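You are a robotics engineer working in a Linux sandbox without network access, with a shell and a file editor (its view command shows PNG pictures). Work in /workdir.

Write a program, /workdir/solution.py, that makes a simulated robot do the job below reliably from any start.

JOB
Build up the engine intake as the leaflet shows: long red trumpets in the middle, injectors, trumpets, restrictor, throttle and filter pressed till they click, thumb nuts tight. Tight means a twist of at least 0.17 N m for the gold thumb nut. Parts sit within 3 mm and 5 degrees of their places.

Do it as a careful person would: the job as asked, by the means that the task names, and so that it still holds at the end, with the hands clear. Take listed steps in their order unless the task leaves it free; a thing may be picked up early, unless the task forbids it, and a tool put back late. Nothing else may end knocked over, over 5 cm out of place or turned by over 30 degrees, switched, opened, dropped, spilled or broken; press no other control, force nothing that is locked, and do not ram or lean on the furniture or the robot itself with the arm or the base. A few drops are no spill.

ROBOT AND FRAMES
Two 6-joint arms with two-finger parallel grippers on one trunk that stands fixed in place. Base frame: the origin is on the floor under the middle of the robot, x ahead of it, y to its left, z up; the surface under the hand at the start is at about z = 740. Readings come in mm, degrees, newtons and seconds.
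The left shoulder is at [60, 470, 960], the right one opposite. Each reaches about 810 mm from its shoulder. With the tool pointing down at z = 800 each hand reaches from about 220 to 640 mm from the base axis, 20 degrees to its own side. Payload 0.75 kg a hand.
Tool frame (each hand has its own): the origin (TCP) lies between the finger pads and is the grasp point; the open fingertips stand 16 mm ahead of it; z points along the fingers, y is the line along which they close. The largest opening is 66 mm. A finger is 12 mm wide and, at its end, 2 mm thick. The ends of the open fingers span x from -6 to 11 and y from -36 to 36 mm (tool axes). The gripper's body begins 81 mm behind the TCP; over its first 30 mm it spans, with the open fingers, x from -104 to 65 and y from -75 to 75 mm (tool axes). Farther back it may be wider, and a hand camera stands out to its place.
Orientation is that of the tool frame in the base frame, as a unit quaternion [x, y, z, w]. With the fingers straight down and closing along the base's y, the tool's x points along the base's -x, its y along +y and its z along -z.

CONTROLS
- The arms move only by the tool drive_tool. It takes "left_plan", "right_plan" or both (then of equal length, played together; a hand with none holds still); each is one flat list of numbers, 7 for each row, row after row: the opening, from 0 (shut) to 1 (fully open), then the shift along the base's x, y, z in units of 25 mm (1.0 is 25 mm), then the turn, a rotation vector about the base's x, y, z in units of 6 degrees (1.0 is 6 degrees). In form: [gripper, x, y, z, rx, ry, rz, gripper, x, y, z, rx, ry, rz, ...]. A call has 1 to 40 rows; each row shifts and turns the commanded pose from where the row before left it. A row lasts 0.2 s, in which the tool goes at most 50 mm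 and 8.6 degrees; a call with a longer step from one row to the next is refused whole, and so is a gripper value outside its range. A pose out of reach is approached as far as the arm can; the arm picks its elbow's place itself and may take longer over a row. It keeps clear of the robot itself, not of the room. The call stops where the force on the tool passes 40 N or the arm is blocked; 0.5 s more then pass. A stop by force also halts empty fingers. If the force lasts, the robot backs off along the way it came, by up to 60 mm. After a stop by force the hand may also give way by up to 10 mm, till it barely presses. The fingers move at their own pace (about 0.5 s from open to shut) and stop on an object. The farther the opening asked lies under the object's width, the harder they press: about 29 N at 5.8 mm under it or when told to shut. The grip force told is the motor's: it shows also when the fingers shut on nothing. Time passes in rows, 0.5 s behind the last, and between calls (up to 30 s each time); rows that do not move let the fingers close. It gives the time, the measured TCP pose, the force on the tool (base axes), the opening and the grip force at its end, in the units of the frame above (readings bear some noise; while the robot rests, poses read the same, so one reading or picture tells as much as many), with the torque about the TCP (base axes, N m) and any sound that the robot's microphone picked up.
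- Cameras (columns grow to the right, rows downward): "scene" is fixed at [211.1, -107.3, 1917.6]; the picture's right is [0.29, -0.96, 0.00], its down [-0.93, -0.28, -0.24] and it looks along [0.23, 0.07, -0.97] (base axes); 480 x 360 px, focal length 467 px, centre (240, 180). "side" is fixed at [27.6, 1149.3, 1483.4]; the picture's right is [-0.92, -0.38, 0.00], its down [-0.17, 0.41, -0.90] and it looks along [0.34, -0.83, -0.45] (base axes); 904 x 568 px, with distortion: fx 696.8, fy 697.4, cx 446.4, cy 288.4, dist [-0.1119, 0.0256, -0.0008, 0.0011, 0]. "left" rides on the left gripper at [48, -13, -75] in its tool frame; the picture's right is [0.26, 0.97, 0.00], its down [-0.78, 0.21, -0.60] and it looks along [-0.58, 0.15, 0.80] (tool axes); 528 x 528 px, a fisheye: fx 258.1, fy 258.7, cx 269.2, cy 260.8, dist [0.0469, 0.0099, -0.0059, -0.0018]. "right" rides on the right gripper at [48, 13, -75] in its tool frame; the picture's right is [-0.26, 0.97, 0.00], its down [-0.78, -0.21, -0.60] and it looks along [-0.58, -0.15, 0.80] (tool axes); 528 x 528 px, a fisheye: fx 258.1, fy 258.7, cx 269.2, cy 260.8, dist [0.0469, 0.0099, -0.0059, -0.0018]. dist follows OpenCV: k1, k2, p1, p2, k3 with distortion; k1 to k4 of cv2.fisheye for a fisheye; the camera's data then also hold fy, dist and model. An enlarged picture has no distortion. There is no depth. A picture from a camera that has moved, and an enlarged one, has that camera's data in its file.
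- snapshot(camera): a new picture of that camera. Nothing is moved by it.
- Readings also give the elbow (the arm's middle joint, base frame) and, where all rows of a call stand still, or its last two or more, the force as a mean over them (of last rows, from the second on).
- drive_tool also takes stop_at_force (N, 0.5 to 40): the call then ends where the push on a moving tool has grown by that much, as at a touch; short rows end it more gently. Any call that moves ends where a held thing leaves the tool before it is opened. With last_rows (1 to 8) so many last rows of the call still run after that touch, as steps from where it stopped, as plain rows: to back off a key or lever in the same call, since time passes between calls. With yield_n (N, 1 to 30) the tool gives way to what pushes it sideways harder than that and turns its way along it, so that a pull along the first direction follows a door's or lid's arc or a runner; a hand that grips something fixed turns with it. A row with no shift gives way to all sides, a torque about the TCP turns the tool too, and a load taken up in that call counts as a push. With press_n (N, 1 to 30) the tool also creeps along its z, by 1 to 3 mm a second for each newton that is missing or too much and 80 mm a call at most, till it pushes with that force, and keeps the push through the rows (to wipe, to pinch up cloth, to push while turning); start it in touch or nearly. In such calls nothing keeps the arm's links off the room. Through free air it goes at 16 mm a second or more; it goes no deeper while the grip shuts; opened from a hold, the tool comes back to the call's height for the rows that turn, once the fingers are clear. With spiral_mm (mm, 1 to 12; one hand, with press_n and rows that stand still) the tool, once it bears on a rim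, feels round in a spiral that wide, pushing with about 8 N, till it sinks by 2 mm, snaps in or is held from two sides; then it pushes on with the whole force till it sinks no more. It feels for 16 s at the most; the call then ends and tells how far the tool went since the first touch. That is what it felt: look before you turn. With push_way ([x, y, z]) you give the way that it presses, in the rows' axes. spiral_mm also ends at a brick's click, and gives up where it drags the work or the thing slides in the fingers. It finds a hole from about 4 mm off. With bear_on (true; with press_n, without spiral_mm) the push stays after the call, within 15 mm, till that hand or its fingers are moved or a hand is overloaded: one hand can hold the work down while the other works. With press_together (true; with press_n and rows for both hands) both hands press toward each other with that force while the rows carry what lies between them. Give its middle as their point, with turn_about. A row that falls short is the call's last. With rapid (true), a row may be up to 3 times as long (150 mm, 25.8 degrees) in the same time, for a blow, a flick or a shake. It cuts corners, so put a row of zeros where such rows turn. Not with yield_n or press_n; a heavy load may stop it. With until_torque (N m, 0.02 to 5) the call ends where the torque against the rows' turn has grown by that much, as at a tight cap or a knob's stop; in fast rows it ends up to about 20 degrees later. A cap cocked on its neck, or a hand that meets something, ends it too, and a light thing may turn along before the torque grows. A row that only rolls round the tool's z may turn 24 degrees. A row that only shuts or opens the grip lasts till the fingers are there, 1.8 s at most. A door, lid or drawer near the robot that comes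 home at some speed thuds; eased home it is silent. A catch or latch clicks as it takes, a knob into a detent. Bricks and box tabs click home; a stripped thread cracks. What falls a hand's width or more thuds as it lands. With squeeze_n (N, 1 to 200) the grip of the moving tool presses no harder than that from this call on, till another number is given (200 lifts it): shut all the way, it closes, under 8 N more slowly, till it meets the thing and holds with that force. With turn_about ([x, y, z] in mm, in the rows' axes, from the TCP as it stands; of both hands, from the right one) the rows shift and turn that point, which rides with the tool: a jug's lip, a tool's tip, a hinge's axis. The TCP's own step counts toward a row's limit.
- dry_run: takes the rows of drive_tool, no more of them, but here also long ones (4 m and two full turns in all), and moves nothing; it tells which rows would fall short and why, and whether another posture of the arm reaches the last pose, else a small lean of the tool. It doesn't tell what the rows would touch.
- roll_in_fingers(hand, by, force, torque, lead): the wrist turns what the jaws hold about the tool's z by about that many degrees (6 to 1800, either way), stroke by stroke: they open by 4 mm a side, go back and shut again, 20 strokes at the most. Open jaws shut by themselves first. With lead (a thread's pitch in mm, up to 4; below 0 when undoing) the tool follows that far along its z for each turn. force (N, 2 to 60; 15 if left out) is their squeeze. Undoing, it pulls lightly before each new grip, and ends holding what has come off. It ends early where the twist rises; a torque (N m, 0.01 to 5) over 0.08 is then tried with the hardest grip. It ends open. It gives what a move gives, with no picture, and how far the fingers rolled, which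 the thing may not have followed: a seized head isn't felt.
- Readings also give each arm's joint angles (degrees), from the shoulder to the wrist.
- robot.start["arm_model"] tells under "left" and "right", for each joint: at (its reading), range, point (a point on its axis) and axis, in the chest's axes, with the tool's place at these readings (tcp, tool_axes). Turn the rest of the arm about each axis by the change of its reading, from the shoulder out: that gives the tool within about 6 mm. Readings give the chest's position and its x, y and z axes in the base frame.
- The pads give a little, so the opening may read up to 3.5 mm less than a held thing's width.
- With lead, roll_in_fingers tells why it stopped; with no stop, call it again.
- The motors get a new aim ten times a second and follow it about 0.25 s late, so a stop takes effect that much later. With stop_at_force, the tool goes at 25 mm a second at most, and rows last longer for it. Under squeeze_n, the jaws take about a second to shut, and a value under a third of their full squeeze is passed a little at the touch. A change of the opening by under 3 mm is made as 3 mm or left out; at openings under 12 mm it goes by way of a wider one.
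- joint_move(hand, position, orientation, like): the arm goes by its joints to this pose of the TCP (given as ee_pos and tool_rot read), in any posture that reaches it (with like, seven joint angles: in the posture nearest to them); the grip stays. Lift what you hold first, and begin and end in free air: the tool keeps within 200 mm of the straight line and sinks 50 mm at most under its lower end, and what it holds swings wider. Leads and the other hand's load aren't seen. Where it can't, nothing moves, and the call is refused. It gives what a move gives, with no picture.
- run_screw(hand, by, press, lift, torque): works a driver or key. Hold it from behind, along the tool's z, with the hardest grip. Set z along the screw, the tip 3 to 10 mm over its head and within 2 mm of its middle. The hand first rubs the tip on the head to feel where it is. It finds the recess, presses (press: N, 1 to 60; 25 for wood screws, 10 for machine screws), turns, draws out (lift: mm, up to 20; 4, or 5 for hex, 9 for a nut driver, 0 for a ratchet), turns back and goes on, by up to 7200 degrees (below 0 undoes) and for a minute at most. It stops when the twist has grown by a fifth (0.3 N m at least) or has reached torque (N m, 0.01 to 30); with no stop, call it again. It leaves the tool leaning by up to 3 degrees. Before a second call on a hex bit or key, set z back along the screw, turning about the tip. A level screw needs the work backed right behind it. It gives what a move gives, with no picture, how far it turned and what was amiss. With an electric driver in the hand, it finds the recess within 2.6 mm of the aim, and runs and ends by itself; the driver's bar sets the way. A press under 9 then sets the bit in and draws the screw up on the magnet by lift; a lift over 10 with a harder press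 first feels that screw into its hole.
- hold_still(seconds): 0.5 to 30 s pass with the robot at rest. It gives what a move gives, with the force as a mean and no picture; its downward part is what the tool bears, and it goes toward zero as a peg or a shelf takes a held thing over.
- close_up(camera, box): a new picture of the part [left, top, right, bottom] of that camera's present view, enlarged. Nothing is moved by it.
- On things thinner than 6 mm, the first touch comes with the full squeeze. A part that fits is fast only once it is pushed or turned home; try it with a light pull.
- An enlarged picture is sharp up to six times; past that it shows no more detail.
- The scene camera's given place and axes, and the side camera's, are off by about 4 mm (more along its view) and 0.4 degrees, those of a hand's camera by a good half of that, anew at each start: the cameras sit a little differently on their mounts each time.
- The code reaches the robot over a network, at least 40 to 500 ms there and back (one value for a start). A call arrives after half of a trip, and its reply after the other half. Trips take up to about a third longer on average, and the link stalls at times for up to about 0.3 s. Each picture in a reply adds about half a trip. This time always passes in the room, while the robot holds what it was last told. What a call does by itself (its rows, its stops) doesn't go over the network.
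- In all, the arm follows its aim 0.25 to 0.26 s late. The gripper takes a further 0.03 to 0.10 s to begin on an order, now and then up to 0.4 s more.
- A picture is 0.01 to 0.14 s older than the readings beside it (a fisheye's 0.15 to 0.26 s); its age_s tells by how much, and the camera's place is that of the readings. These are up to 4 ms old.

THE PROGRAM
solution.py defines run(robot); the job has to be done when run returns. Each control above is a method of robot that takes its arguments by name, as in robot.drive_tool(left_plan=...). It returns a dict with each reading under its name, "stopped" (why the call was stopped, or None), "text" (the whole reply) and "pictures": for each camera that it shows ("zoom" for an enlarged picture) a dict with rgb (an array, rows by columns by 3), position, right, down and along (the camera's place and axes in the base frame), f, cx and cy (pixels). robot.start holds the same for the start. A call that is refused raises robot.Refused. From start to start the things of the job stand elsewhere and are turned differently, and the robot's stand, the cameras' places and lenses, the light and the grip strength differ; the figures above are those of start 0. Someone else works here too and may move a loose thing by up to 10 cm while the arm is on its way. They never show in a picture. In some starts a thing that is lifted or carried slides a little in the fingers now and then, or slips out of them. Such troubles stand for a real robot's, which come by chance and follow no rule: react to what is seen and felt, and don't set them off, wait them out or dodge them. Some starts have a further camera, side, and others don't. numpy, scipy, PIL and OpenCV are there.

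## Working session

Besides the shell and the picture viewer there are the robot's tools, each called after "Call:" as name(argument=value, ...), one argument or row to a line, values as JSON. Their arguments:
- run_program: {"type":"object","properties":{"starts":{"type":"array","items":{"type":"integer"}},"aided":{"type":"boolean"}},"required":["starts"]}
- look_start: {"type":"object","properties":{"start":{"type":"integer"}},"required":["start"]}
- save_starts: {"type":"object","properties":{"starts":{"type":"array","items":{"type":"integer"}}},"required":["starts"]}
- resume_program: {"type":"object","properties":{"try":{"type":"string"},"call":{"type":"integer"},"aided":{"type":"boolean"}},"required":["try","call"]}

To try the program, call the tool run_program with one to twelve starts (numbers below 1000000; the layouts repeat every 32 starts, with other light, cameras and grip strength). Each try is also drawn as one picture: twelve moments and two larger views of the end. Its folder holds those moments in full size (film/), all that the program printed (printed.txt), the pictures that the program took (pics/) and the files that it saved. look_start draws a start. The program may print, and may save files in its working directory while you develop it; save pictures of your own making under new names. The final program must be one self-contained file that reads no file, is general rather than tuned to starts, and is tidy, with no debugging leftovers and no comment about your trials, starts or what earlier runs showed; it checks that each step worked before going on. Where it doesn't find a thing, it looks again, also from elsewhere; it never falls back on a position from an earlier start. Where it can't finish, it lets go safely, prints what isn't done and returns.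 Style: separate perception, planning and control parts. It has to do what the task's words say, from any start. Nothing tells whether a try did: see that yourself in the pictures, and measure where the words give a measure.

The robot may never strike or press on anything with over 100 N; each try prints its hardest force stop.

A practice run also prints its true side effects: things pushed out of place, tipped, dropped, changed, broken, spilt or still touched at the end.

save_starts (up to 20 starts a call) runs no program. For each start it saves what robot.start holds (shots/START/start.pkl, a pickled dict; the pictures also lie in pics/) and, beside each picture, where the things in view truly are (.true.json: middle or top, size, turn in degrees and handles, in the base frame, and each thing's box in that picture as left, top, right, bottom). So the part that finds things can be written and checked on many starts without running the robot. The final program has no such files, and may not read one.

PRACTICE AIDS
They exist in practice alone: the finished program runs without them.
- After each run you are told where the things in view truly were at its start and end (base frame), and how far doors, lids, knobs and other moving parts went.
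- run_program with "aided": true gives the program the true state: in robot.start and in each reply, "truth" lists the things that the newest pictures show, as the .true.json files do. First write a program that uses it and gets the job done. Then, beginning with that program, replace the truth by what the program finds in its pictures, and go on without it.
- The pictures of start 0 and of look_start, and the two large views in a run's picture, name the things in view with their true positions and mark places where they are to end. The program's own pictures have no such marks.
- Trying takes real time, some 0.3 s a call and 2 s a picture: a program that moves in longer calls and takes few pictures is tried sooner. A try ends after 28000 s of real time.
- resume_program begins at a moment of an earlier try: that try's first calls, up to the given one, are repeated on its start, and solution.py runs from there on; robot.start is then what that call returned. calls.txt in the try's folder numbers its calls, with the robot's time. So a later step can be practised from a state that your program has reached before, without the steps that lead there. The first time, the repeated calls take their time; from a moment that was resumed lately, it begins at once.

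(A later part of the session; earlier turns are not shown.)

```bash
cd /workdir; cat src/i_job.py
```

```text
# ======================================================================================
# The job
# ======================================================================================
# Where a hand looks at the jig from: x and y (toward its own side) from the jig, height, heading
# against the arm's own, and lean.
SIGHTING_STANCES = ((-130, 110, 215, 0, 15), (-170, 20, 200, 45, 30), (-60, 190, 190, -35, 35), (-150, 60, 185, 10, 38),
                    (-110, 150, 240, -40, 5), (-190, 90, 180, 50, 8), (-70, 60, 200, 0, 28))
# Where a hand looks over the table from: x, y (toward its own side) and heading (outward).
SEARCH_STANCES = ((400, 400, 10), (400, 170, -30), (230, 300, -15))
PUSHES = (8, 14, 20, 25, 29, 32)   # N
# The hardest press on a part (N) and how far it may be askew for it (degrees), one try after the other.
PRESS_TRIES = ((25, 2), (25, 2), (25, 2.5), (32, 2.5), (32, 3), (32, 3), (32, 3.5), (32, 4), (32, 4.5), (32, 5))
# Where a load is aimed, one try after the other: ahead and to the left, as the hand faces. How far
# ahead the load is, is what the hand's camera tells least well.
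AIMS = ((-0.5, 0.2), (-1.2, 0.2), (0.2, 0.2), (-2, 0.2), (-1, 1.1), (-1, -0.7), (1, 0.2), (0, 1.1), (0, -0.7),
        (-2, 1.1), (-2, -0.7))


class Job:
    def __init__(self, robot):
        self.arms = [Arm(robot, name) for name in ("left", "right")]
        self.bench = Bench(robot)
        self.done = []

    def clicked(self, part):
        """Whether a click was heard since the part was brought to its seat; no other part is worked on meanwhile."""
        part.clicked = any(arm.clicks for arm in self.arms)
        return part.clicked

    # ---- moving about

    def travel(self, arm, goal, opening=None):
        balls = hand_balls(max(arm.opening, opening or 0), arm.mount[:3, 3])
        if arm.load:
            balls = np.vstack([balls, np.pad(apply(arm.in_tool, skin(arm.load.kind)), ((0, 0), (0, 1)))])
        for _ in range(3):
            corners, poses = plan_route(arm, goal, balls, self.bench.others(arm.load)), []
            for A, B in zip([arm.tool] + corners, corners):
                if length(twist_of(inv(A) @ B) / spread(3, 1)) > 1 or B is goal:
                    poses += sweep(arm, A, B, ROW_SHIFT, ROW_TURN) + [B]
            if arm.follow(poses[:-1], opening):
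                return
            arm.rise(20)
        raise Mishap(f"the {arm.name} arm was stopped on its way")

    def park(self, *arms):
        for arm in arms:
            side = np.sign(arm.shoulder[1])
            parked = hand_pose(np.array([230, side * 680, 1080.0]), side * 45 * DEG, 10 * DEG)
            if length(arm.tool[:3, 3] - parked[:3, 3]) > 40:
                self.travel(arm, parked)

    def make_room(self, arm):
        self.park(*[other for other in self.arms if other is not arm])

    def calibrate(self, arm):
        self.make_room(arm)
        side = np.sign(arm.shoulder[1])
        for x, y, z, heading, lean in SIGHTING_STANCES:
            point = apply(self.bench.jig.T, (x, side * y, z))
            T = hand_pose(point, natural_heading(arm, point) + side * heading * DEG, lean * DEG)
            self.travel(arm, from_polar(arm, polar(arm, T)), FULL_OPENING)
            self.bench.sight_jig(arm, *((8, 3) if len(arm.calibration.sightings) < 2 else (4, 1.5)))
        if len(arm.calibration.sightings) < 4:
            raise Mishap(f"the {arm.name} hand doesn't see the jig")

    # ---- taking and setting down

    def pick(self, move):
        """Takes a thing up, unless a close look shows that the plan for it no longer holds; tells whether it did."""
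        arm, thing, grip = move.arm, move.thing, move.grip
        self.make_room(arm)
        self.travel(arm, shifted(move.pick, PICK_LIFT * UP), grip.opening)
        self.bench.check_loose(arm, thing)
        seen = thing.T if thing.kind.period else spun(thing.T, -yaw_of(inv(move.origin) @ thing.T))
        if apart(move.origin, seen, 8, 10) > 1:
            return False
        move.pick, move.origin = seen @ inv(move.origin) @ move.pick, seen
        arm.tried.append(move.pick)
        arm.slide(shifted(move.pick, 4 * UP), 15)
        arm.settle(move.pick, 1.0, 1.2)
        arm.set_jaws(0, grip.squeeze)
        if not arm.holds(grip):
            arm.set_jaws(grip.opening)
            self.bench.forget(thing)
            raise Mishap(f"the fingers missed the {thing.kind.name}")
        arm.load, arm.grip, arm.in_tool, thing.move = thing, grip, lined_up(inv(arm.tool) @ thing.T), move
        arm.rise(PICK_LIFT + 5)
        self.bench.check_load(arm)
        return True

    def carrying_pose(self, arm, goal, planned):
        """The tool's pose that puts the load at a goal, as near to a planned pose as the load's symmetry allows."""
        period, turn = arm.load.kind.period, yaw_of(inv(goal) @ planned @ arm.in_tool)
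        return spun(goal, np.round(turn / period) * period if period else turn) @ inv(arm.in_tool)

    def lower(self, arm, goal, gap):
        """Lets the load down to a gap above its goal, giving way sideways; tells whether it got there."""
        R, foot = arm.tool[:3, :3], arm.in_tool[:3, 3]
        while True:
            before = arm.offset(goal)
            point = apply(arm.tool, foot) - np.r_[np.clip(before[:2], -0.7, 0.7), min(before[2] - gap + 3, 20)]
            arm.creep(pose(R, point - R @ foot), foot)
            if not gap + 2 < arm.offset(goal)[2] < before[2] - 2.5:
                return arm.offset(goal)[2] <= gap + 2

    def release(self, arm):
        arm.load = None
        arm.push(0)
        arm.set_jaws(arm.grip.opening)
        arm.rise(PICK_LIFT)

    def aim(self, arm, goal, aside, planned, depth):
        """Brings the load to just above a goal that takes it `depth` deep, and dips it in; tells whether it went in."""
        goal = shifted(goal, rot_z(heading_of(planned)) @ (*aside, 0))
        start = arm.above(shifted(self.carrying_pose(arm, goal, planned), depth * UP), 5.5)
        arm.slide(start, 5)
        arm.settle(start, 0.6, 2.5, arm.in_tool[:3, 3], (0.45 if arm.load.kind.high[1] > 100 else 1.3) * DEG)
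        arm.dip(arm.offset(goal)[2] - depth + 5, touching=True)
        if depth and arm.offset(goal)[2] > depth - 3:
            arm.push(4)
        return not depth or arm.offset(goal)[2] < depth - 3

    def put_down(self, arm, goal, planned):
        """Sets the load on the table, or an injector into the rack."""
        thing = arm.load
        depth = RACK.height - RACK_FLOOR_Z if thing.kind is INJECTOR and standing(goal) else 0
        self.travel(arm, shifted(self.carrying_pose(arm, goal, planned), (depth + 16) * UP))
        for aside in AIMS:
            self.bench.find_load(arm)
            if self.aim(arm, goal, aside, planned, depth):
                break
            arm.push(0)
            arm.rise(14)
        self.lower(arm, goal, -6)
        thing.T, thing.astray = shifted(goal, arm.offset(goal) * (1, 1, 0)), not standing(goal)
        self.release(arm)

    # ---- fitting parts

    def hover(self, move, seat):
        """Holds the load above its seat and looks at both; returns where the seat is seen to be."""
        arm, goal = move.arm, self.bench.jig.T @ seat.T
        high = shifted(self.carrying_pose(arm, goal, move.place), (seat.depth + 16) * UP)
        if length(arm.offset(goal)[:2]) > 10:
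            self.travel(arm, high)
        else:
            arm.slide(high, 8)
        self.bench.check_load(arm)
        self.bench.sight_jig(arm, 2, 0.7)
        goal = self.bench.find_seat(arm, seat)
        T = self.carrying_pose(arm, goal, move.place)
        if abs(lean_of(T) - lean_of(move.place)) > 4 * DEG and not has_room(arm, T, self.bench.others(arm.load)):
            raise Mishap(f"the {arm.load.kind.name} lies askew in the fingers")
        return goal

    def bed_down(self, arm, goal, seat):
        """Lets a load that has entered its seat down into it; tells whether it rests there."""
        self.lower(arm, goal, seat.rest)
        arm.push(5)
        self.bench.check_load(arm)
        off = inv(goal) @ arm.load.T
        return off[2, 3] < seat.rest + 3 and length(off[:2, 3]) < 3.5 and tilt_of(off) < 4 * DEG

    def press(self, arm, part, most):
        """Pushes down ever harder till the part clicks, the hand slides or `most` (N) is reached."""
        touch, start = arm.q, arm.tool[2, 3]
        for force in PUSHES:
            if not self.clicked(part) and force <= most and arm.tool[2, 3] > start - 7:
                arm.push(force, touch)

    def insert(self, move, seat):
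        arm, part = move.arm, move.thing
        for aside in AIMS:
            goal = self.hover(move, seat)
            part.seat = seat
            for either in self.arms:
                either.clicks = 0
            entered = self.aim(arm, goal, aside, move.place, seat.depth)
            if entered and self.bed_down(arm, goal, seat) or self.clicked(part):
                break
            arm.push(0)
            arm.rise(seat.depth + 10 - arm.offset(goal)[2])
            part.seat = None
        else:
            arm.tried.append(move.place)
            raise Mishap(f"the {part.kind.name} doesn't go in")
        arm.load = None
        self.press(arm, part, arm.grip.push)
        part.T = shifted(goal, (0 if self.clicked(part) else seat.rest) * UP)
        self.release(arm)

    def press_home(self, part, most, allowed):
        """Presses from above on a part that rests in its seat, with up to `most` (N), unless it is seen to be
        more askew than allowed."""
        press = PRESSES[part.kind]
        arm, T = plan_press(self.arms, part, self.bench.others(part))
        arm.tried.append(T)
        self.make_room(arm)
        self.travel(arm, shifted(T, 35 * UP), press.opening)
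        self.bench.check_seated(arm, part)
        if self.askew(part) > allowed:
            return
        point = apply(part.T, (0, 0, press.height))
        start = arm.above(shifted(T, point - apply(T, TIP)), 5.5)
        arm.slide(shifted(start, 2 * UP), 8)
        arm.settle(start, 0.6, 2.0, TIP)
        arm.set_jaws(press.width)
        arm.dip(apply(arm.tool, TIP)[2] - point[2] + 3, touching=True)
        self.press(arm, part, most)
        arm.push(0)
        arm.set_jaws(press.opening)
        arm.rise(PICK_LIFT)
        self.bench.check_seated(arm, part)

    def stroke(self, arm, nut, lean, first, last):
        """Turns a nut by one stroke. Tells whether the fingers were felt to slide round it: its rim then forces
        them apart, or they work their way off it, which ends the stroke."""
        grip, point = GRIPS[NUT], apply(nut.T, (0, 0, 10.5))
        T = hand_pose(point, first, lean)
        if arm.tool[2, 3] > T[2, 3] + 8:
            arm.slide(shifted(T, 3 * UP), 8)
        arm.settle(T, 1.5, 1.2)
        arm.set_jaws(0)
        start, openings, worked_off = apply(arm.tool, PINCH), [arm.opening], False
        for heading in np.linspace(first, last, max(3, int(np.ceil((first - last) / (33 * DEG)))) + 1)[1:]:
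            if arm.holds(grip) and not worked_off:
                arm.swing(point - 0.3 * UP, lean, heading, down=3, touching=True)
                openings.append(arm.opening)
                worked_off = length((apply(arm.tool, PINCH) - start)[:2]) > 5
        arm.push(0)
        arm.set_jaws(grip.opening)
        arm.swing(point + 3 * UP, lean, first)
        return worked_off or np.max(openings - np.minimum.accumulate(openings)) > 0.45

    def screw_down(self, nut):
        """Turns a nut till it is down and its flutes show that it withstands the hardest grip, which slides
        round it only at about twice the twist that is asked for. The higher it seems to stand, the more
        strokes it has to withstand."""
        arm, lean, first, last = plan_strokes(self.arms, nut.T, self.bench.others(nut))
        self.make_room(arm)
        self.travel(arm, hand_pose(apply(nut.T, (0, 0, 35)), first, lean), GRIPS[NUT].opening)
        self.bench.check_seated(arm, nut)
        withstood = 0
        for _ in range(int(12 * 2 * np.pi / (first - last))):
            before, slid = yaw_of(nut.T), self.stroke(arm, nut, lean, first, last)
            rise, turn = self.bench.check_seated(arm, nut), abs(wrap(yaw_of(nut.T) - before, FLUTE))
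            withstood = 0 if turn > 5 * DEG else withstood + (slid and turn < 3.5 * DEG)
            if withstood >= max(3, 2 * rise) and rise < 3.5:
                arm.rise(PICK_LIFT)
                return
        raise Mishap("a nut didn't get tight")

    # ---- the steps

    def planner(self):
        return Planner(self.arms, self.bench.things, self.bench.table)

    def bring(self, seat, candidates=None):
        """Takes a part to its seat, by way of the table if no hand can do that in one go; returns it. A part
        that has come to rest on something else is taken first."""
        loose = self.bench.loose(seat.kind)
        perched = [thing for thing in loose if apply(thing.T, skin(thing.kind))[:, 2].min() > TABLE_Z + 11]
        candidates = candidates or perched or loose
        if not candidates:
            raise Mishap(f"no {seat.kind.name} was found")
        for _ in range(10):
            move = self.planner().next_move(candidates, self.bench.jig.T @ seat.T, seat.depth + 12)
            if move.arm is None:
                break
            if not self.pick(move):
                continue
            if move.final:
                self.insert(move, seat)
                return move.thing
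            self.put_down(move.arm, move.goal, move.place)
        for thing in candidates:
            if thing.astray:
                self.bench.forget(thing)
        raise Mishap(f"no hand can bring the {seat.kind.name} to its place")

    def look_at(self, part):
        """Makes sure that a part that was set on the jig is there."""
        arm, above = part.move.arm, shifted(part.move.place, PICK_LIFT * UP)
        if length(arm.tool[:3, 3] - above[:3, 3]) > 25:
            self.make_room(arm)
            self.travel(arm, above, GRIPS[part.kind].opening)
        self.bench.check_seated(arm, part)

    def askew(self, part):
        """By how many degrees a part that has a front is turned from its place."""
        return abs(wrap(yaw_of(part.T) - yaw_of(self.bench.jig.T))) / DEG if part.kind.period == 2 * np.pi else 0.0

    def click_home(self, part, seat):
        """Presses a part till it clicks. The click locks its turn, so one that is askew is first set down anew."""
        for most, allowed in PRESS_TRIES:
            if self.clicked(part):
                break
            if self.askew(part) > allowed:
                part.seat = None
                self.look_at(self.bring(seat, [part]))
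            else:
                self.press_home(part, most, allowed)
        if not self.clicked(part):
            raise Mishap(f"the {part.kind.name} didn't click")
        if self.askew(part) > 5:
            print(f"Not right: the {part.kind.name} has clicked home {self.askew(part):.0f} degrees askew.")

    def install(self, seat):
        """Sets a part in its seat and presses or screws it home."""
        part = self.bench.occupant(seat) or self.bring(seat)
        self.look_at(part)
        if part.kind is NUT:
            self.screw_down(part)
        elif part.kind in PRESSES:
            self.click_home(part, seat)

    def empty_hands(self):
        """Puts away what the hands still hold, and takes them out of the way."""
        for arm in self.arms:
            thing = arm.load
            if thing and thing.seat is None and arm.holds(arm.grip):
                self.put_down(arm, *self.planner().put_away(arm))
            elif thing:
                if thing.seat:
                    thing.T, thing.astray = shifted(self.bench.jig.T @ thing.seat.T, thing.seat.rest * UP), True
                else:
                    self.bench.forget(thing)
                self.release(arm)
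        self.park(*self.arms)

    def look_round(self, thoroughly):
        """Looks over the table; for what the scene camera doesn't show, if need be also with the hands' cameras."""
        self.empty_hands()
        self.bench.survey()
        for arm, (x, y, heading) in itertools.product(self.arms, SEARCH_STANCES):
            if thoroughly and any(self.bench.missing(kind) for kind in LOOSE_KINDS):
                side = np.sign(arm.shoulder[1])
                self.make_room(arm)
                stance = hand_pose(np.array([x, side * y, 1010.0]), side * heading * DEG, -10 * DEG)
                self.travel(arm, stance, FULL_OPENING)
                self.bench.survey_from(arm)

    def persist(self, step, *arguments):
        """Does a step; after a mishap it looks round and tries again."""
        for attempt in range(7):
            try:
                if attempt:
                    self.look_round(thoroughly=attempt > 1)
                return step(*arguments)
            except Mishap as mishap:
                reason = str(mishap)
        raise Trouble(reason)

    def in_order(self, seats):
        """The seats of a step, those farthest from the parts first, so that no part is carried past its like."""
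        middle = np.mean([thing.T[1, 3] for thing in self.bench.loose(seats[0].kind)] or [0])
        return sorted(seats, key=lambda seat: -abs((self.bench.jig.T @ seat.T)[1, 3] - middle))

    def find_jig(self):
        self.look_round(thoroughly=False)
        if self.bench.jig is None:
            raise Mishap("the jig wasn't found")

    def prepare(self):
        self.persist(self.find_jig)
        for arm in self.arms:
            self.persist(self.calibrate, arm)

    def do_step(self, name, seats):
        for seat in self.in_order(seats):
            for arm in self.arms:
                arm.tried = []
            self.persist(self.install, seat)
        self.done.append(name)


def run(robot):
    job = Job(robot)
    try:
        job.prepare()
        for name, seats in LEAFLET_STEPS:
            job.do_step(name, seats)
    except (Trouble, robot.Refused) as trouble:
        print(f"Stopped, as {trouble}. Not done:", ", ".join(name for name, _ in LEAFLET_STEPS if name not in job.done))
    try:
        job.empty_hands()
    except (Mishap, robot.Refused) as trouble:
        print(f"The hands are not clear, as {trouble}.")
```

```bash
cd /workdir; cat src/a_head.py src/c_things.py
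```

```text
"""Builds up the engine intake on its jig with two soft arms.

The parts of the file, in order: geometry; the shapes of the things and of the robot;
perception; planning; the control of one arm; and the job, which ties them together.
Lengths are in mm and angles in radians unless a name says otherwise. A pose is a 4 x 4 matrix.
"""
import itertools

import cv2
import numpy as np
from scipy.spatial import ConvexHull
from scipy.spatial.transform import Rotation


class Mishap(Exception):
    """Something that went wrong and may come right with a new look and a new try."""


class Trouble(Exception):
    """Something that keeps the job from going on."""


# ======================================================================================
# Geometry
# ======================================================================================
DEG = np.pi / 180
UP = np.array([0.0, 0.0, 1.0])


def rot_x(a):
    c, s = np.cos(a), np.sin(a)
    return np.array([[1, 0, 0], [0, c, -s], [0, s, c]])


def rot_y(a):
    c, s = np.cos(a), np.sin(a)
    return np.array([[c, 0, s], [0, 1, 0], [-s, 0, c]])


def rot_z(a):
    c, s = np.cos(a), np.sin(a)
    return np.array([[c, -s, 0], [s, c, 0], [0, 0, 1]])


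def rot_of(vector):
    return cv2.Rodrigues(np.asarray(vector, float))[0]


def rotvec(R):
    return Rotation.from_matrix(R).as_rotvec()


def pose(R=np.eye(3), p=(0, 0, 0)):
    T = np.eye(4)
    T[:3, :3], T[:3, 3] = R, p
    return T


def upright(x, y, z, yaw=0.0):
    return pose(rot_z(yaw), (x, y, z))


def spun(T, angle):
    """A pose turned about its own z axis."""
    return T @ pose(rot_z(angle))


def inv(T):
    return pose(T[:3, :3].T, -T[:3, :3].T @ T[:3, 3])


def apply(T, points):
    return np.asarray(points, float) @ T[:3, :3].T + T[:3, 3]


def shifted(T, by):
    return T + pose(p=by) - np.eye(4)


def nudge(twist):
    """The pose of a small shift (first three numbers) and turn (last three)."""
    return pose(rot_of(twist[3:]), twist[:3])


def twist_of(T):
    return np.r_[T[:3, 3], rotvec(T[:3, :3])]


def yaw_of(T):
    return np.arctan2(T[1, 0] - T[0, 1], T[0, 0] + T[1, 1])


def tilt_of(T):
    return np.arccos(np.clip(T[2, 2], -1, 1))


def standing(T):
    """Whether the z axis of a pose points more or less up."""
    return T[2, 2] > 0.7


def wrap(angle, period=2 * np.pi):
    return (angle + period / 2) % period - period / 2


def length(v):
    return np.linalg.norm(v, axis=-1)


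def spread(shift, turn_deg):
    """Six standard deviations from those of a shift (mm) and of a turn (degrees)."""
    return np.r_[np.broadcast_to(shift, 3), np.broadcast_to(turn_deg, 3) * DEG]


def apart(A, B, shift, turn_deg):
    """How far two poses are apart, in units of a shift (mm) and a turn (degrees)."""
    return length(twist_of(inv(A) @ B) / spread(shift, turn_deg))


def between(A, B, step, turn_step=7.5 * DEG):
    """Evenly spaced poses on the straight way from A to B, without A."""
    shift, turn = B[:3, 3] - A[:3, 3], rotvec(B[:3, :3] @ A[:3, :3].T)
    count = int(max(length(shift) / step, length(turn) / turn_step)) + 1
    return [pose(rot_of(turn * t) @ A[:3, :3], A[:3, 3] + shift * t) for t in np.arange(1, count + 1) / count]


class Kind:
    """What is known about a sort of thing. Its frame lies in the middle of its foot, turned as it
    is on the finished intake. period is the turn after which it looks the same (0 if round);
    face is the height of the edges that show best from above; paint, if it has a colour, is the
    range of its hue (degrees) and its least saturation. A soft kind is squashed by the fingers."""

    def __init__(self, name, solids, count, face, paint=None, period=0.0, soft=False):
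        self.name, self.solids, self.count = name, solids, count
        self.face, self.paint, self.period, self.soft = face, paint, period, soft
        self.low = np.min([s.low for s in solids], 0)
        self.high = np.max([s.high for s in solids], 0)
        self.height = self.high[2]
        self.middle = np.array([0, 0, self.height / 2])
        self.flipped = pose(rot_y(np.pi), 2 * self.middle)
        self.lying = self.on_its_side() if isinstance(solids[0], Round) else None

    def on_its_side(self):
        """The pose in which it lies over the origin with its top toward +x."""
        radii, heights = (self.solids[0].wall - (0, self.middle[2])).T
        level, slope = min(((radii * np.cos(a) - heights * np.sin(a)).max(), a) for a in np.arange(-15, 15, 0.5) * DEG)
        R = rot_y(np.pi / 2 - slope)
        return pose(R, level * UP - R @ self.middle)


def board(half_width, run, rise):
    corners = [(x, y, z) for x, z in ((0, 2), (run, rise), (run, 0)) for y in (-half_width, half_width)]
    return Hull(corners, [(0, 1), (0, 2), (1, 3), (2, 3)], sparse=2)


def trumpet(height):
    wall = [(18.3, 0), (18.3, 7.5), (21, 7.5), (21, 10.5), (19, 12.5), (19, height - 14), (21.5, height - 6),
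            (26, height - 2), (26, height)]
    bore = [(16, 0), (16, height - 14), (19.5, height - 4), (23.5, height)]
    return [Round(wall, bore, [(26, height - 0.5), (21, 7.5)])]


TABLE_Z = 740.0
CYLINDERS_Y = (-105, -35, 35, 105)
STUDS_Y = (-70, 70)
FRONT_X = -78.0
PLATE_Z, BOSS_Z, DECK_Z, FRONT_TIP_Z, REAR_TIP_Z = 13.9, 25.9, 55.9, 90.3, 130.3
FLUTE = 20 * DEG
RACK_SLOTS_Y, RACK_FLOOR_Z = (-82.5, -27.5, 27.5, 82.5), 6.5
THROTTLE_SHAFT = pose(rot_x(np.pi / 2), (0, 0, 19.4))

JIG = Kind("jig", [
    Slab(rectangle(-114, 50, -150, 150), 0, 7.4, levels=(), sparse=2),
    Slab(rectangle(-112.8, -99.2, -30, 30), 7, 8.2),
    Slab(rectangle(-94, 26, -128, 128), 7.4, PLATE_Z, sparse=2),
    Slab(clipped(44, 148, 5.3, 17.8), 47, DECK_Z, holes=[(0, y, 19) for y in CYLINDERS_Y], sparse=2),
    *[Round(cylinder(23, PLATE_Z, 47), cylinder(19, PLATE_Z, 47), at=(0, y), outline=False) for y in CYLINDERS_Y],
    *[Round([(11, PLATE_Z), (11, BOSS_Z - 1), (10, BOSS_Z)], [(5.3, PLATE_Z), (5.3, BOSS_Z - 0.8), (6, BOSS_Z)],
            [(11, PLATE_Z), (5.3, BOSS_Z - 0.8)], at=(FRONT_X, y)) for y in CYLINDERS_Y],
    *[Round(cylinder(2.85, PLATE_Z, FRONT_TIP_Z), at=(FRONT_X, y)) for y in STUDS_Y],
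    *[Round(cylinder(2.85, DECK_Z, REAR_TIP_Z), at=(0, y)) for y in STUDS_Y],
], 1, DECK_Z, period=2 * np.pi)
LEAFLET = Kind("leaflet", [board(210, 149, 259)], 1, 2, period=2 * np.pi)
RACK = Kind("rack", [Slab(rectangle(-20, 20, -105, 105), 0, 17, sparse=1.5)], 1, 17, (20, 50, 0.3), np.pi)
INJECTOR = Kind("injector", [
    Round([(4.2, 0), (4.9, 0.9), (4.9, 11), (7.7, 11), (7.7, 23), (8, 23), (8, 40), (5.6, 44.5), (4.9, 44.5),
           (4.9, 51.3), (3.4, 52.8)],
          rings=[(4.9, 0.9), (7.7, 11), (8, 23), (4.9, 51.3), (3.4, 52.8)]),
    Slab(rectangle(-15.4, -6, -6, 6), 29.4, 38, levels=(29.4,)),
    Laid(Slab(rectangle(30.3, 36.7, -4.3, 4.3), 0, 15.4), pose(rot_y(-np.pi / 2))),
], 4, 52.8, (105, 160, 0.42), 2 * np.pi)
PILLAR = Kind("pillar", [
    Round(cylinder(9, 0, 46), [(4.2, 0), (3.25, 1), (3.25, 45), (4.2, 46)],
          [(9, 45.3), (3.25, 45), (4.2, 46), (9, 0.7), (4.2, 0), (3.25, 1)]),
], 2, 45.3)
RAIL = Kind("fuel rail", [
    Slab(rectangle(-11, 11, -122, 122), 0, 18, holes=[(0, y, 3.5) for y in STUDS_Y], levels=(0, 18)),
    Slab(rectangle(-7, 7, -138, 138), 2, 16, levels=()),
], 1, 18, (250, 300, 0.35), np.pi)
NUT = Kind("thumb nut", [
    Knurl(11.1, 0.45, 18, 3.3, 3, 13),
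    Round(cylinder(7, 0, 3), rings=[(7, 0), (3.3, 0)], outline=False),
], 4, 13, (34, 64, 0.5))
SHORT = Kind("short trumpet", trumpet(36), 2, 36, (195, 240, 0.45))
LONG = Kind("long trumpet", trumpet(50), 2, 50, (-16, 12, 0.6))
COVER = Kind("plenum cover", [
    Slab(clipped(41, 145, 5.2, 17.4), 0, 62, holes=[(0, y, 3.7) for y in STUDS_Y], sparse=2),
    Round([(23.1, 62), (23.1, 75), (21.9, 76)], [(18.2, 62), (18.2, 75), (19.2, 76)],
          [(23.1, 75), (21.9, 76), (18.2, 75), (23.1, 63)]),
], 1, 62, period=np.pi)
RESTRICTOR = Kind("restrictor", [
    Round([(17.9, 0), (17.9, 9), (21.8, 9), (21.8, 13.8), (18.2, 15.5), (13.1, 35), (13.1, 41), (21.9, 47), (21.9, 59)],
          [(14, 0), (10, 40), (18, 50), (18, 58), (19.4, 59)], [(21.9, 59), (19.4, 59), (21.9, 47), (21.8, 9.5)]),
], 1, 59, (12, 34, 0.7))
THROTTLE = Kind("throttle", [
    Round([(17.9, 0), (17.9, 9), (22.9, 9), (22.9, 28.5), (22, 29.4), (17.9, 29.4), (17.9, 38.3), (17.2, 39)],
          cylinder(14.9, 0, 39), [(17.9, 38.3), (14.9, 38.4), (22.9, 28.5), (22.9, 9.8)]),
    Laid(Round(cylinder(8, 23, 27.1), rings=[(8, 23), (8, 27.1)]), THROTTLE_SHAFT),
    Laid(Round(cylinder(2.4, -25, 23), rings=[(2.4, -25)]), THROTTLE_SHAFT),
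], 1, 39, period=2 * np.pi)
FILTER = Kind("air filter", [
    Round([(28.5, 0), (28.5, 12.1), (27.6, 12.1), (23.1, 51.3), (24.5, 51.3), (24.5, 60.4), (12, 62.3)],
          rings=[(28.5, 0.5), (28.5, 12.1), (24.5, 51.3), (24.5, 60.4)]),
], 1, 60.4, soft=True)
STAND = Kind("room that the arms leave round their stand", [Slab(rectangle(-300, 182, -700, 700), 0, 105)], 1, 105)


class Thing(Body):
    """A thing in the room. One that is astray may have fallen and hasn't been seen from close by since.
    Once it is set on the jig it has a seat, and `move` is the transfer that brought it there."""

    def __init__(self, kind, T, astray=False):
        super().__init__(kind.solids, T)
        self.kind, self.astray = kind, astray
        self.seat, self.move, self.clicked = None, None, False

    @property
    def middle(self):
        return apply(self.T, self.kind.middle)

    def coincides(self, other):
        aligned = self.T[:3, 2] @ other.T[:3, 2] > 0.9
        return other.kind is self.kind and aligned and length(self.middle - other.middle) < 10


def free_slots(things):
    """The poses for injectors in the slots of the rack that are empty."""
    slots = [rack.T @ pose(p=(0, y, RACK_FLOOR_Z)) for rack in things if rack.kind is RACK for y in RACK_SLOTS_Y]
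    taken = [thing.middle for thing in things if thing.kind is INJECTOR]
    return [slot for slot in slots if all(length(middle - apply(slot, INJECTOR.middle)) > 20 for middle in taken)]


class Seat:
    """Where a part belongs on the jig. It first meets what takes it `depth` above that, and comes to
    `rest` above it till it is pressed or screwed home. host is the kind that takes it, if not the jig."""

    def __init__(self, kind, x, y, z, depth, rest=0.0, host=None):
        self.kind, self.T, self.depth, self.rest, self.host = kind, pose(p=(x, y, z)), depth, rest, host


LEAFLET_STEPS = (
    ("injectors", [Seat(INJECTOR, FRONT_X, y, 15.5, 10.5, 1.5) for y in CYLINDERS_Y]),
    ("rail pillars", [Seat(PILLAR, FRONT_X, y, PLATE_Z, FRONT_TIP_Z - PLATE_Z) for y in STUDS_Y]),
    ("fuel rail", [Seat(RAIL, FRONT_X, 0, 60, FRONT_TIP_Z - 60)]),
    ("nuts on the rail", [Seat(NUT, FRONT_X, y, 78, FRONT_TIP_Z - 78, 6.3) for y in STUDS_Y]),
    ("trumpets", [Seat(LONG if abs(y) < 70 else SHORT, 0, y, 48, 8, 1.5) for y in CYLINDERS_Y]),
    ("plenum cover", [Seat(COVER, 0, 0, DECK_Z, REAR_TIP_Z - DECK_Z)]),
    ("nuts on the cover", [Seat(NUT, 0, y, 118, REAR_TIP_Z - 118, 6.3) for y in STUDS_Y]),
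    ("restrictor", [Seat(RESTRICTOR, 0, 0, 123, 9, 1.5, COVER)]),
    ("throttle", [Seat(THROTTLE, 0, 0, 173, 9, 1.5, RESTRICTOR)]),
    ("air filter", [Seat(FILTER, 0, 0, 202.8, 9, 1.2, THROTTLE)]),
)
```

```bash
cd /workdir; cat src/f_plan.py
```

```text
# ======================================================================================
# Planning
# ======================================================================================
LONGEST_REACH, HIGHEST_WRIST = 582.0, 550.0   # from the shoulder
PICK_LIFT, RELAY_COST, LOWEST_PINCH = 40.0, 6.0, TABLE_Z + 11
EASY_ELBOW, LOOSE_TOP, HAND_ROOM = 60 * DEG, TABLE_Z + 78, 130.0
JOINT_RANGE = np.array([[-100, -60, 31, -115, 16, -165], [100, 67, 150, 115, 120, 165]]) * DEG
SLANTS, ALL_ROUND = np.arange(-180, 180, 5) * DEG, np.arange(-180, 180, 10)
# The least and the most lean of the tool, and the most that its heading differs from the arm's own.
USUAL, UTMOST = (8 * DEG, 62 * DEG, 92 * DEG), (-62 * DEG, 77 * DEG, 165 * DEG)


class Grip:
    """A way to hold a kind: the height of the pinch on its axis, its width there, the spins of the tool about
    that axis (degrees), its weight, the squeeze, and the push that it gets in this grip (N). With a roll
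    (degrees) the jaws close on it out of level."""

    spot = PINCH

    def __init__(self, height, width, spins=ALL_ROUND, weight=0.4, squeeze=200, push=0, slack=12.0, roll=0):
        self.height, self.width, self.spins, self.roll = height, width, np.multiply(spins, DEG), roll * DEG
        self.weight, self.squeeze, self.push = weight, squeeze, push
        self.opening = min(width + slack, FULL_OPENING)

    def poses(self, T, roll=0.0):
        """The tool's poses on a thing at T, for each slant against its axis and each spin."""
        point, R = apply(T, (0, 0, self.height)), T[:3, :3] @ hand_turn(self.spins, roll, SLANTS[:, None])
        poses = np.tile(np.eye(4), (*R.shape[:2], 1, 1))
        poses[..., :3, :3], poses[..., :3, 3] = R, np.r_[point[:2], max(point[2], LOWEST_PINCH)] - R @ self.spot
        return poses


class Press(Grip):
    """How the fingertips bear on a kind that clicks: at which height and how far apart. To reach a shoulder
    they pass the neck above it with some slack."""

    spot = TIP

    def __init__(self, height, width, spins=ALL_ROUND, slack=0.0):
        super().__init__(height, width, spins, slack=slack)


GRIPS = {
    INJECTOR: Grip(33, 16, (-6, 0, 6), push=20),
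    PILLAR: Grip(40, 18),
    RAIL: Grip(12, 22, (-90, 90), 1.3),
    NUT: Grip(11.5, 22.5, weight=0.1),
    SHORT: Grip(31, 52),
    LONG: Grip(45, 52),
    COVER: Grip(74.5, 46, weight=3.3),
    RESTRICTOR: Grip(55, 43.5, push=29),
    THROTTLE: Grip(39.2, 35.8, weight=0.9, slack=7.5),
    FILTER: Grip(59.5, 49, squeeze=14),
}
# Grips with which a thing is stood up or taken out of a tight spot, but not fitted.
SPARE_GRIPS = {
    INJECTOR: [Grip(52, 12), Grip(18, 15.4)],
    PILLAR: [Grip(43, 18, roll=25), Grip(43, 18, roll=-25)],
    RAIL: [Grip(14, 22, (-90, 90), 1.3, roll=roll) for roll in (-15, 15)],
    NUT: [Grip(4.5, 22.5, weight=0.1)],
    SHORT: [Grip(5, 42)],
    LONG: [Grip(5, 42)],
    RESTRICTOR: [Grip(8, 43.5)],
    THROTTLE: [Grip(0.6, 35.8, weight=0.9, slack=7.5)],
    FILTER: [Grip(4, 57, squeeze=14)],
}
PRESSES = {
    INJECTOR: Press(41, 0, (-6, 0, 6), slack=22),
    SHORT: Press(36, 44),
    LONG: Press(50, 44),
    RESTRICTOR: Press(59, 37.7),
    THROTTLE: Press(29.4, 38, slack=6),
    FILTER: Press(62.3, 14),
}


def all_grips(kind):
    return [GRIPS[kind], *SPARE_GRIPS.get(kind, ())]


def ease(q):
    """How far joint angles stay from the ends of their useful range; negative if beyond."""
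    return np.minimum(q - JOINT_RANGE[0], JOINT_RANGE[1] - q).min(-1)


def stretch(q):
    """How much straighter than is good the elbow is; there the friction shows as a large force."""
    return np.maximum(EASY_ELBOW - q[..., 2], 0)


def clearance(balls, poses, bodies, within, floor=TABLE_Z - 2):
    """For each pose, the least gap between balls that ride with it and the floor or the bodies."""
    poses = np.reshape(poses, (-1, 4, 4))
    centres = balls[:, :3] @ poses[:, :3, :3].transpose(0, 2, 1) + poses[:, None, :3, 3]
    gaps = centres[..., 2] - floor
    low, high = centres.min((0, 1)), centres.max((0, 1))
    reach = within + balls[:, 3].max()
    for body in bodies:
        corners = np.vstack(body.corners())
        if (corners.min(0) - reach < high).all() and (corners.max(0) + reach > low).all():
            gaps = np.minimum(gaps, body.distance(centres, reach))
    return np.minimum((gaps - balls[:, 3]).min(1), within)


def has_room(arm, T, obstacles):
    """Whether the arm can take the hand, as it is now, to a pose, and the hand touches nothing there."""
    balls = hand_balls(arm.opening, arm.mount[:3, 3])
    return ease(arm.calibration.joints(T)) > -4 * DEG and clearance(balls, T, obstacles, 6.0)[0] > 0


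def skin(kind):
    """Points that mark the bottom, the middle and the top of a kind."""
    ticks = [np.linspace(a, b, int((b - a) / 14) + 2) for a, b in zip(kind.low[:2], kind.high[:2])]
    grid = np.stack(np.meshgrid(*ticks, [0, kind.height / 2, kind.height]), -1).reshape(-1, 3)
    if not kind.period:
        grid[:, :2] /= np.maximum(length(grid[:, :2]) / kind.high[0], 1)[:, None]
    return grid


def natural_heading(arm, points):
    return np.arctan2(points[..., 1] - arm.shoulder[1], points[..., 0] - arm.shoulder[0])


def stance_costs(arm, poses, grip, obstacles, lift, limits=UTMOST):
    """What it costs to take each pose with the jaws open and to rise from it by `lift`: infinite if it can't
    be done, otherwise low where the arm is at ease, the hand has room and no like pose was tried in vain."""
    poses = np.asarray(poses)
    lean, roll = lean_of(poses), np.abs(roll_of(poses))
    askew = np.abs(wrap(heading_of(poses) - natural_heading(arm, poses[..., :3, 3])))
    costs = (askew / (60 * DEG)) ** 2 + ((lean - 22 * DEG) / (22 * DEG)) ** 2 + 3 * (lean > 57 * DEG)
    costs += (roll / (15 * DEG)) ** 2
    possible = (lean > limits[0]) & (lean < limits[1]) & (askew < limits[2]) & (roll < 42 * DEG)
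    if possible.any():
        joints = np.array([arm.calibration.joints(shifted(poses[possible], rise * UP)) for rise in (0, lift)])
        eases, strains = ease(joints).min(0), stretch(joints).max(0)
        costs[possible] += 3 * np.exp(-eases / (6 * DEG)) + (1 + 2 * grip.weight) * (strains / (14 * DEG)) ** 2
        possible[possible.copy()] = eases > 0
    if possible.any():
        balls = hand_balls(grip.opening, arm.mount[:3, 3])
        balls[:, 3] += np.interp(-balls[:, 2], (-10, 70), (0, 4))
        raised = [shifted(poses[possible], rise * UP) for rise in (0, 12, 25, 45)]
        room = np.min([clearance(balls, at, obstacles, 6.0) for at in raised], 0)
        costs[possible] += np.where(room > 0, (6 - room) ** 2 / 6, np.inf)
        for tried in arm.tried:
            costs[possible] += [2 * np.exp(-apart(T, tried, 20, 12) ** 2) for T in poses[possible]]
    return np.where(possible, costs, np.inf)


def fouls(arm, poses, grip, body):
    """At which poses the hand touches the thing that it is to grip, on its way down or beside the pinch."""
    camera = arm.mount[:3, 3]
    gap = lambda opening, rise: clearance(hand_balls(opening, camera), shifted(poses, rise * UP), [body], 3.0, 0)
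    return (gap(grip.width + 3, 0) < 0) | (np.min([gap(grip.opening, rise) for rise in range(0, 60, 8)], 0) < 2)


def lowest(costs):
    return np.unravel_index(costs.argmin(), costs.shape)


def cheapest(transfers):
    return min(transfers, key=lambda transfer: transfer.cost, default=Transfer())


class Transfer:
    """How an arm takes a thing somewhere: the grip, the tool's poses and the thing's at both ends, and the cost."""

    def __init__(self, cost=np.inf, arm=None, thing=None, grip=None, pick=None, place=None, goal=None):
        self.cost, self.arm, self.thing, self.grip = cost, arm, thing, grip
        self.pick, self.place, self.origin, self.goal = pick, place, thing and thing.T, goal
        self.final = True

    def then(self, rest):
        """Makes this the first leg of a longer way."""
        self.cost, self.final = self.cost + RELAY_COST + rest.cost, False
        return self


class Planner:
    """Plans transfers among things that stand still."""

    def __init__(self, arms, things, table):
        self.arms, self.things, self.table, self.known = arms, things, table, {}

    def around(self, thing):
        return [other for other in self.things if other is not thing]

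    def stances(self, arm, thing, grip, T, lift, limits, roll=0.0):
        """The tool's poses on a thing at T, and their costs."""
        key = (arm, grip, T.tobytes(), limits, roll)
            poses = grip.poses(T, roll)
            costs = stance_costs(arm, poses, grip, self.around(thing), lift, limits)
            fine = np.isfinite(costs)
            if not grip.roll and fine.any():
                costs[fine] += np.where(fouls(arm, poses[fine], grip, Body(thing.solids, T)), np.inf, 0)
            self.known[key] = poses, costs

    def pick_cost(self, arm, thing, grip, T, limits=UTMOST):
        return self.stances(arm, thing, grip, T, PICK_LIFT, limits, grip.roll)[1].min()

    def transfer(self, arm, thing, grip, source, goal, lift, limits=USUAL):
        """The best way for an arm to take a thing from one pose to another, which it enters from `lift` above."""
        picks, pick_costs = self.stances(arm, thing, grip, source, PICK_LIFT, limits, grip.roll)
        period, options = thing.kind.period if standing(goal) else 0, []
        for turn in np.arange(0, 6.2, period or 7) if np.isfinite(pick_costs).any() else ():
            places, place_costs = self.stances(arm, thing, grip, spun(goal, turn), lift, limits)
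            costs = pick_costs[:, :, None] + place_costs[:, None, :]
            slant, a, b = lowest(np.where(np.eye(len(grip.spins)), costs, np.inf) if period else costs)
            if np.isfinite(costs[slant, a, b]) and (a == b or not period):
                reached = spun(goal, turn + grip.spins[b] - grip.spins[a]) if thing.kind.period else goal
                pick, place = picks[slant, a], places[slant, b]
                options.append(Transfer(costs[slant, a, b], arm, thing, grip, pick, place, reached))
        return cheapest(options)

    def free_spots(self, thing, posture):
        """The poses on the table at which a thing has room in a posture, and what their lack of room costs."""
        kind, spots = thing.kind, []
        grid = list(itertools.product(range(260, 560, 30), range(-390, 391, 30)))
        period = kind.period if standing(posture) else 2 * np.pi
        for yaw in np.arange(0, period or 0.1, 15 * DEG if period == np.pi else 45 * DEG):
            poses = np.array([upright(x, y, TABLE_Z, yaw) @ posture for x, y in grid])
            points = skin(kind) @ poses[0, :3, :3].T + poses[:, None, :3, 3]
            room = np.min([body.distance(points, 70.0).min(1) for body in self.around(thing)], 0)
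            within = np.minimum(-self.table.distance(points).max(1), 60)
            costs = (np.maximum(45 - room, 0) / 20) ** 2 + (70 - room) / 50 + ((60 - within) / 30) ** 2
            spots += [spot for spot, r, w in zip(zip(poses, costs), room, within) if r > 14 and w > 15]
        return spots

    def resting_places(self, thing, arms, posture):
        """Various free poses for a thing in a posture, those first that are handy for all of the arms."""
        if thing.kind is INJECTOR and standing(posture):
            slots = free_slots(self.around(thing))
            return [upright(*slot[:3, 3], yaw * DEG) for yaw in sorted(ALL_ROUND[::3], key=abs) for slot in slots]
        key, chosen = (thing, arms, posture.tobytes()), []
            unhandy = lambda T: sum(((length(T[:2, 3] - arm.shoulder[:2]) - 480) / 140) ** 4 for arm in arms)
            for T, _ in sorted(self.free_spots(thing, posture), key=lambda spot: spot[1] + unhandy(spot[0])):
                if len(chosen) < 24 and all(apart(T, other, 55, 10) > 1 for other in chosen):
                    chosen.append(T)
            self.known[key] = chosen

    def way(self, thing, source, postures, goal, lift, limits):
        """The first leg of the best way to the goal on which a thing is set down in each of the postures in
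        turn. It bears the cost of the whole way."""
        main, options = GRIPS[thing.kind], []
        if not postures:
            return cheapest(self.transfer(arm, thing, main, source, goal, lift) for arm in self.arms)
        grips = all_grips(thing.kind) if limits is UTMOST else [main]
        last = min(self.arms, key=lambda arm: self.stances(arm, thing, main, goal, lift, USUAL)[1].min())
        rest = lambda leg: self.way(thing, leg.goal, postures[1:], goal, lift, limits)
        for arm, grip in itertools.product(self.arms, grips):
            if self.pick_cost(arm, thing, grip, source, limits) < cheapest(options).cost - RELAY_COST:
                places = self.resting_places(thing, (arm, last if len(postures) == 1 else arm), postures[0])
                legs = (self.transfer(arm, thing, grip, source, T, PICK_LIFT, limits) for T in places)
                legs = (leg.then(rest(leg)) for leg in legs if leg.arm)
                options += itertools.islice((leg for leg in legs if np.isfinite(leg.cost)), 4 - len(postures))
        return cheapest(options)

    def best_way(self, candidates, goal, lift):
        """The cheapest transfer that brings one of the candidates to the goal, or on its way there."""
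        erect, lying = np.eye(4), candidates[0].kind.lying
        ways = lambda postures, limits: [self.way(thing, thing.T, postures, goal, lift, limits) for thing in candidates]
        best = cheapest(ways([], USUAL))
        if best.cost > RELAY_COST + 3:
            best = cheapest([best] + ways([erect], USUAL))
        for postures in ([erect], [erect, erect], [lying, erect]):
            if best.arm is None and postures[0] is not None:
                best = cheapest(ways(postures, UTMOST))
        return best

    def without(self, *gone):
        return Planner(self.arms, [thing for thing in self.things if thing not in gone], self.table)

    def move_aside(self, thing, point):
        """The best transfer that sets a thing down well away from a point."""
        options = []
        for arm, grip in itertools.product(self.arms, all_grips(thing.kind)):
            places = [T for T in self.resting_places(thing, (arm,), np.eye(4))
                      if not Body(thing.solids, T).nears(point, HAND_ROOM)]
            legs = (self.transfer(arm, thing, grip, thing.T, T, PICK_LIFT, UTMOST) for T in places)
            options += itertools.islice((leg.then(Transfer(0)) for leg in legs if leg.arm), 3)
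        return cheapest(options)

    def clearing_move(self, thing, goal, lift):
        """The transfer that sets aside what hems a thing in most, if only loose parts keep it from the goal."""
        near = [other for other in self.around(thing)
                if other.kind in GRIPS and other.seat is None and other.nears(thing.middle, HAND_ROOM)]
        if not near or self.without(*near).best_way([thing], goal, lift).arm is None:
            return Transfer()
        ways = list(itertools.product(self.arms, all_grips(thing.kind)))
        cost_left = lambda other: min(self.without(other).pick_cost(arm, thing, grip, thing.T) for arm, grip in ways)
        near.sort(key=lambda other: (cost_left(other), length(other.middle - thing.middle)))
        moves = (self.move_aside(other, thing.middle) for other in near)
        return next((move for move in moves if move.arm), Transfer())

    def next_move(self, candidates, goal, lift):
        """The next transfer toward the goal: that of a candidate or else that of a part which hems one in."""
        best = self.best_way(candidates, goal, lift)
        return best if best.arm else cheapest(self.clearing_move(thing, goal, lift) for thing in candidates)

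    def put_away(self, arm):
        """A pose for the hand's load and one for the tool: where the load came from or, if it has shifted too much
        for that, elsewhere."""
        thing = arm.load
        spins = ALL_ROUND * DEG if thing.kind.lying is not None else [0.0]
        postures = [posture for posture in (np.eye(4), thing.kind.lying) if posture is not None]
        elsewhere = [self.resting_places(thing, (arm,), posture) for posture in postures]
        for goal in itertools.chain([thing.move.origin], *elsewhere):
            places = [spun(goal, spin) @ inv(arm.in_tool) for spin in spins]
            costs = stance_costs(arm, places, arm.grip, self.around(thing), PICK_LIFT)
            if np.isfinite(costs.min()):
                return spun(goal, spins[costs.argmin()]), places[costs.argmin()]
        return thing.move.origin, thing.move.pick


def polar(arm, T):
    """A pose as the wrist's distance, bearing and height from the shoulder, the heading against that
    bearing, the lean and the roll."""
    wrist = T[:3, 3] - T[:3, 2] * WRIST_TO_TCP - arm.shoulder
    bearing = np.arctan2(wrist[1], wrist[0])
    return np.array([length(wrist[:2]), bearing, wrist[2], wrap(heading_of(T) - bearing), lean_of(T), roll_of(T)])


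def from_polar(arm, numbers):
    distance, bearing, height, heading, lean, roll = numbers
    height = min(height, HIGHEST_WRIST)
    distance = min(distance, np.sqrt(LONGEST_REACH ** 2 - height ** 2))
    R = rot_z(bearing + heading) @ rot_x(roll) @ rot_y(np.pi - lean)
    wrist = arm.shoulder + (distance * np.cos(bearing), distance * np.sin(bearing), height)
    return pose(R, wrist + R[:, 2] * WRIST_TO_TCP)


def unfolded(arm, numbers):
    """The pose for polar numbers, with the lean lessened as far as needed to keep the wrist bent."""
    numbers = np.array(numbers)
    while True:
        T = from_polar(arm, numbers)
        q = arm.calibration.joints(T)
        if numbers[4] < 0 or (q[4] > JOINT_RANGE[0, 4] - 2 * DEG and abs(q[3]) < JOINT_RANGE[1, 3] + 5 * DEG):
            return T
        numbers[4] -= 1 * DEG


def sweep(arm, A, B, step, turn_step):
    """Poses from A (left out) to B on a way that swings about the shoulder."""
    a, b = polar(arm, A), polar(arm, B)
    way = [unfolded(arm, a + (b - a) * t) for t in np.linspace(0, 1, 9)]
    count = int(np.ceil(sum(max(length(Q[:3, 3] - P[:3, 3]) / step, length(rotvec(Q[:3, :3] @ P[:3, :3].T)) / turn_step)
                            for P, Q in zip(way, way[1:]))))
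    return [unfolded(arm, a + (b - a) * k / count) for k in range(1, count)] + [B]


def plan_route(arm, goal, balls, obstacles):
    """The corners of a way to the goal: up, across above all that stands or may stand there, and down."""
    start, best = arm.tool, (-np.inf, None)
    raised = lambda T, z: unfolded(arm, polar(arm, shifted(T, (z - T[2, 3]) * UP)))
    at_ends = min(clearance(balls, [start, goal], obstacles, 20.0).min() - 1.0, 15.0)
    top = max(start[2, 3], goal[2, 3])
    for corners in [[goal]] + [[raised(start, z), raised(goal, z), goal] for z in np.arange(top, top + 240, 25)]:
        across, upright_leg = (15.0, LOOSE_TOP - 10), (min(at_ends, 3.0), TABLE_Z - 2)
        needs = [across] if len(corners) == 1 else [upright_leg, across, upright_leg]
        spare = min(clearance(balls, sweep(arm, A, B, 12.0, 5 * DEG), obstacles, 20.0, floor).min() - need
                    for A, B, (need, floor) in zip([start] + corners, corners, needs))
        if spare >= 0:
            return corners
        best = max(best, (spare, corners), key=lambda entry: entry[0])
    return best[1]


def plan_press(arms, part, obstacles):
    """The arm and the tool's pose for a press on a part."""
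    press = PRESSES[part.kind]
    poses = press.poses(part.T)
    costs = np.array([stance_costs(arm, poses, press, obstacles, PICK_LIFT, USUAL) + 2 * (arm is not part.move.arm)
                      for arm in arms])
    if np.isinf(costs.min()):
        raise Trouble(f"no hand can press on the {part.kind.name}")
    which, slant, spin = lowest(costs)
    return arms[which], poses[slant, spin]


def plan_strokes(arms, nut, obstacles):
    """The arm, the lean and the first and last heading for the best strokes that screw a nut down. A stroke
    spans an odd number of half flutes, so that a nut that has followed it looks changed."""
    grip, options = GRIPS[NUT], []
    point = apply(nut, (0, 0, grip.height))
    for arm, lean in itertools.product(arms, np.arange(0, 56, 5) * DEG):
        headings = natural_heading(arm, point) + np.arange(90, -91, -5) * DEG
        poses = [hand_pose(point, heading, lean) for heading in headings]
        free = np.isfinite(stance_costs(arm, poses, grip, obstacles, 14))
        strains = stretch(np.array([arm.calibration.joints(T) for T in poses]))
        for strain in np.arange(0, 21, 4) * DEG:
            for a, b in np.flatnonzero(np.diff(np.r_[0, free & (strains <= strain), 0])).reshape(-1, 2):
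                for span in np.arange(1.5, min((headings[a] - headings[b - 1]) / FLUTE + 0.01, 7)) * FLUTE:
                    merit = np.log(span) - lean / (80 * DEG) - (strain / (16 * DEG)) ** 2
                    options.append((merit, arm, lean, (headings[a] + headings[b - 1]) / 2, span))
    if not options:
        raise Trouble("no hand can get at the nut")
    _, arm, lean, middle, span = max(options, key=lambda option: option[0])
    return arm, lean, middle + span / 2, middle - span / 2
```

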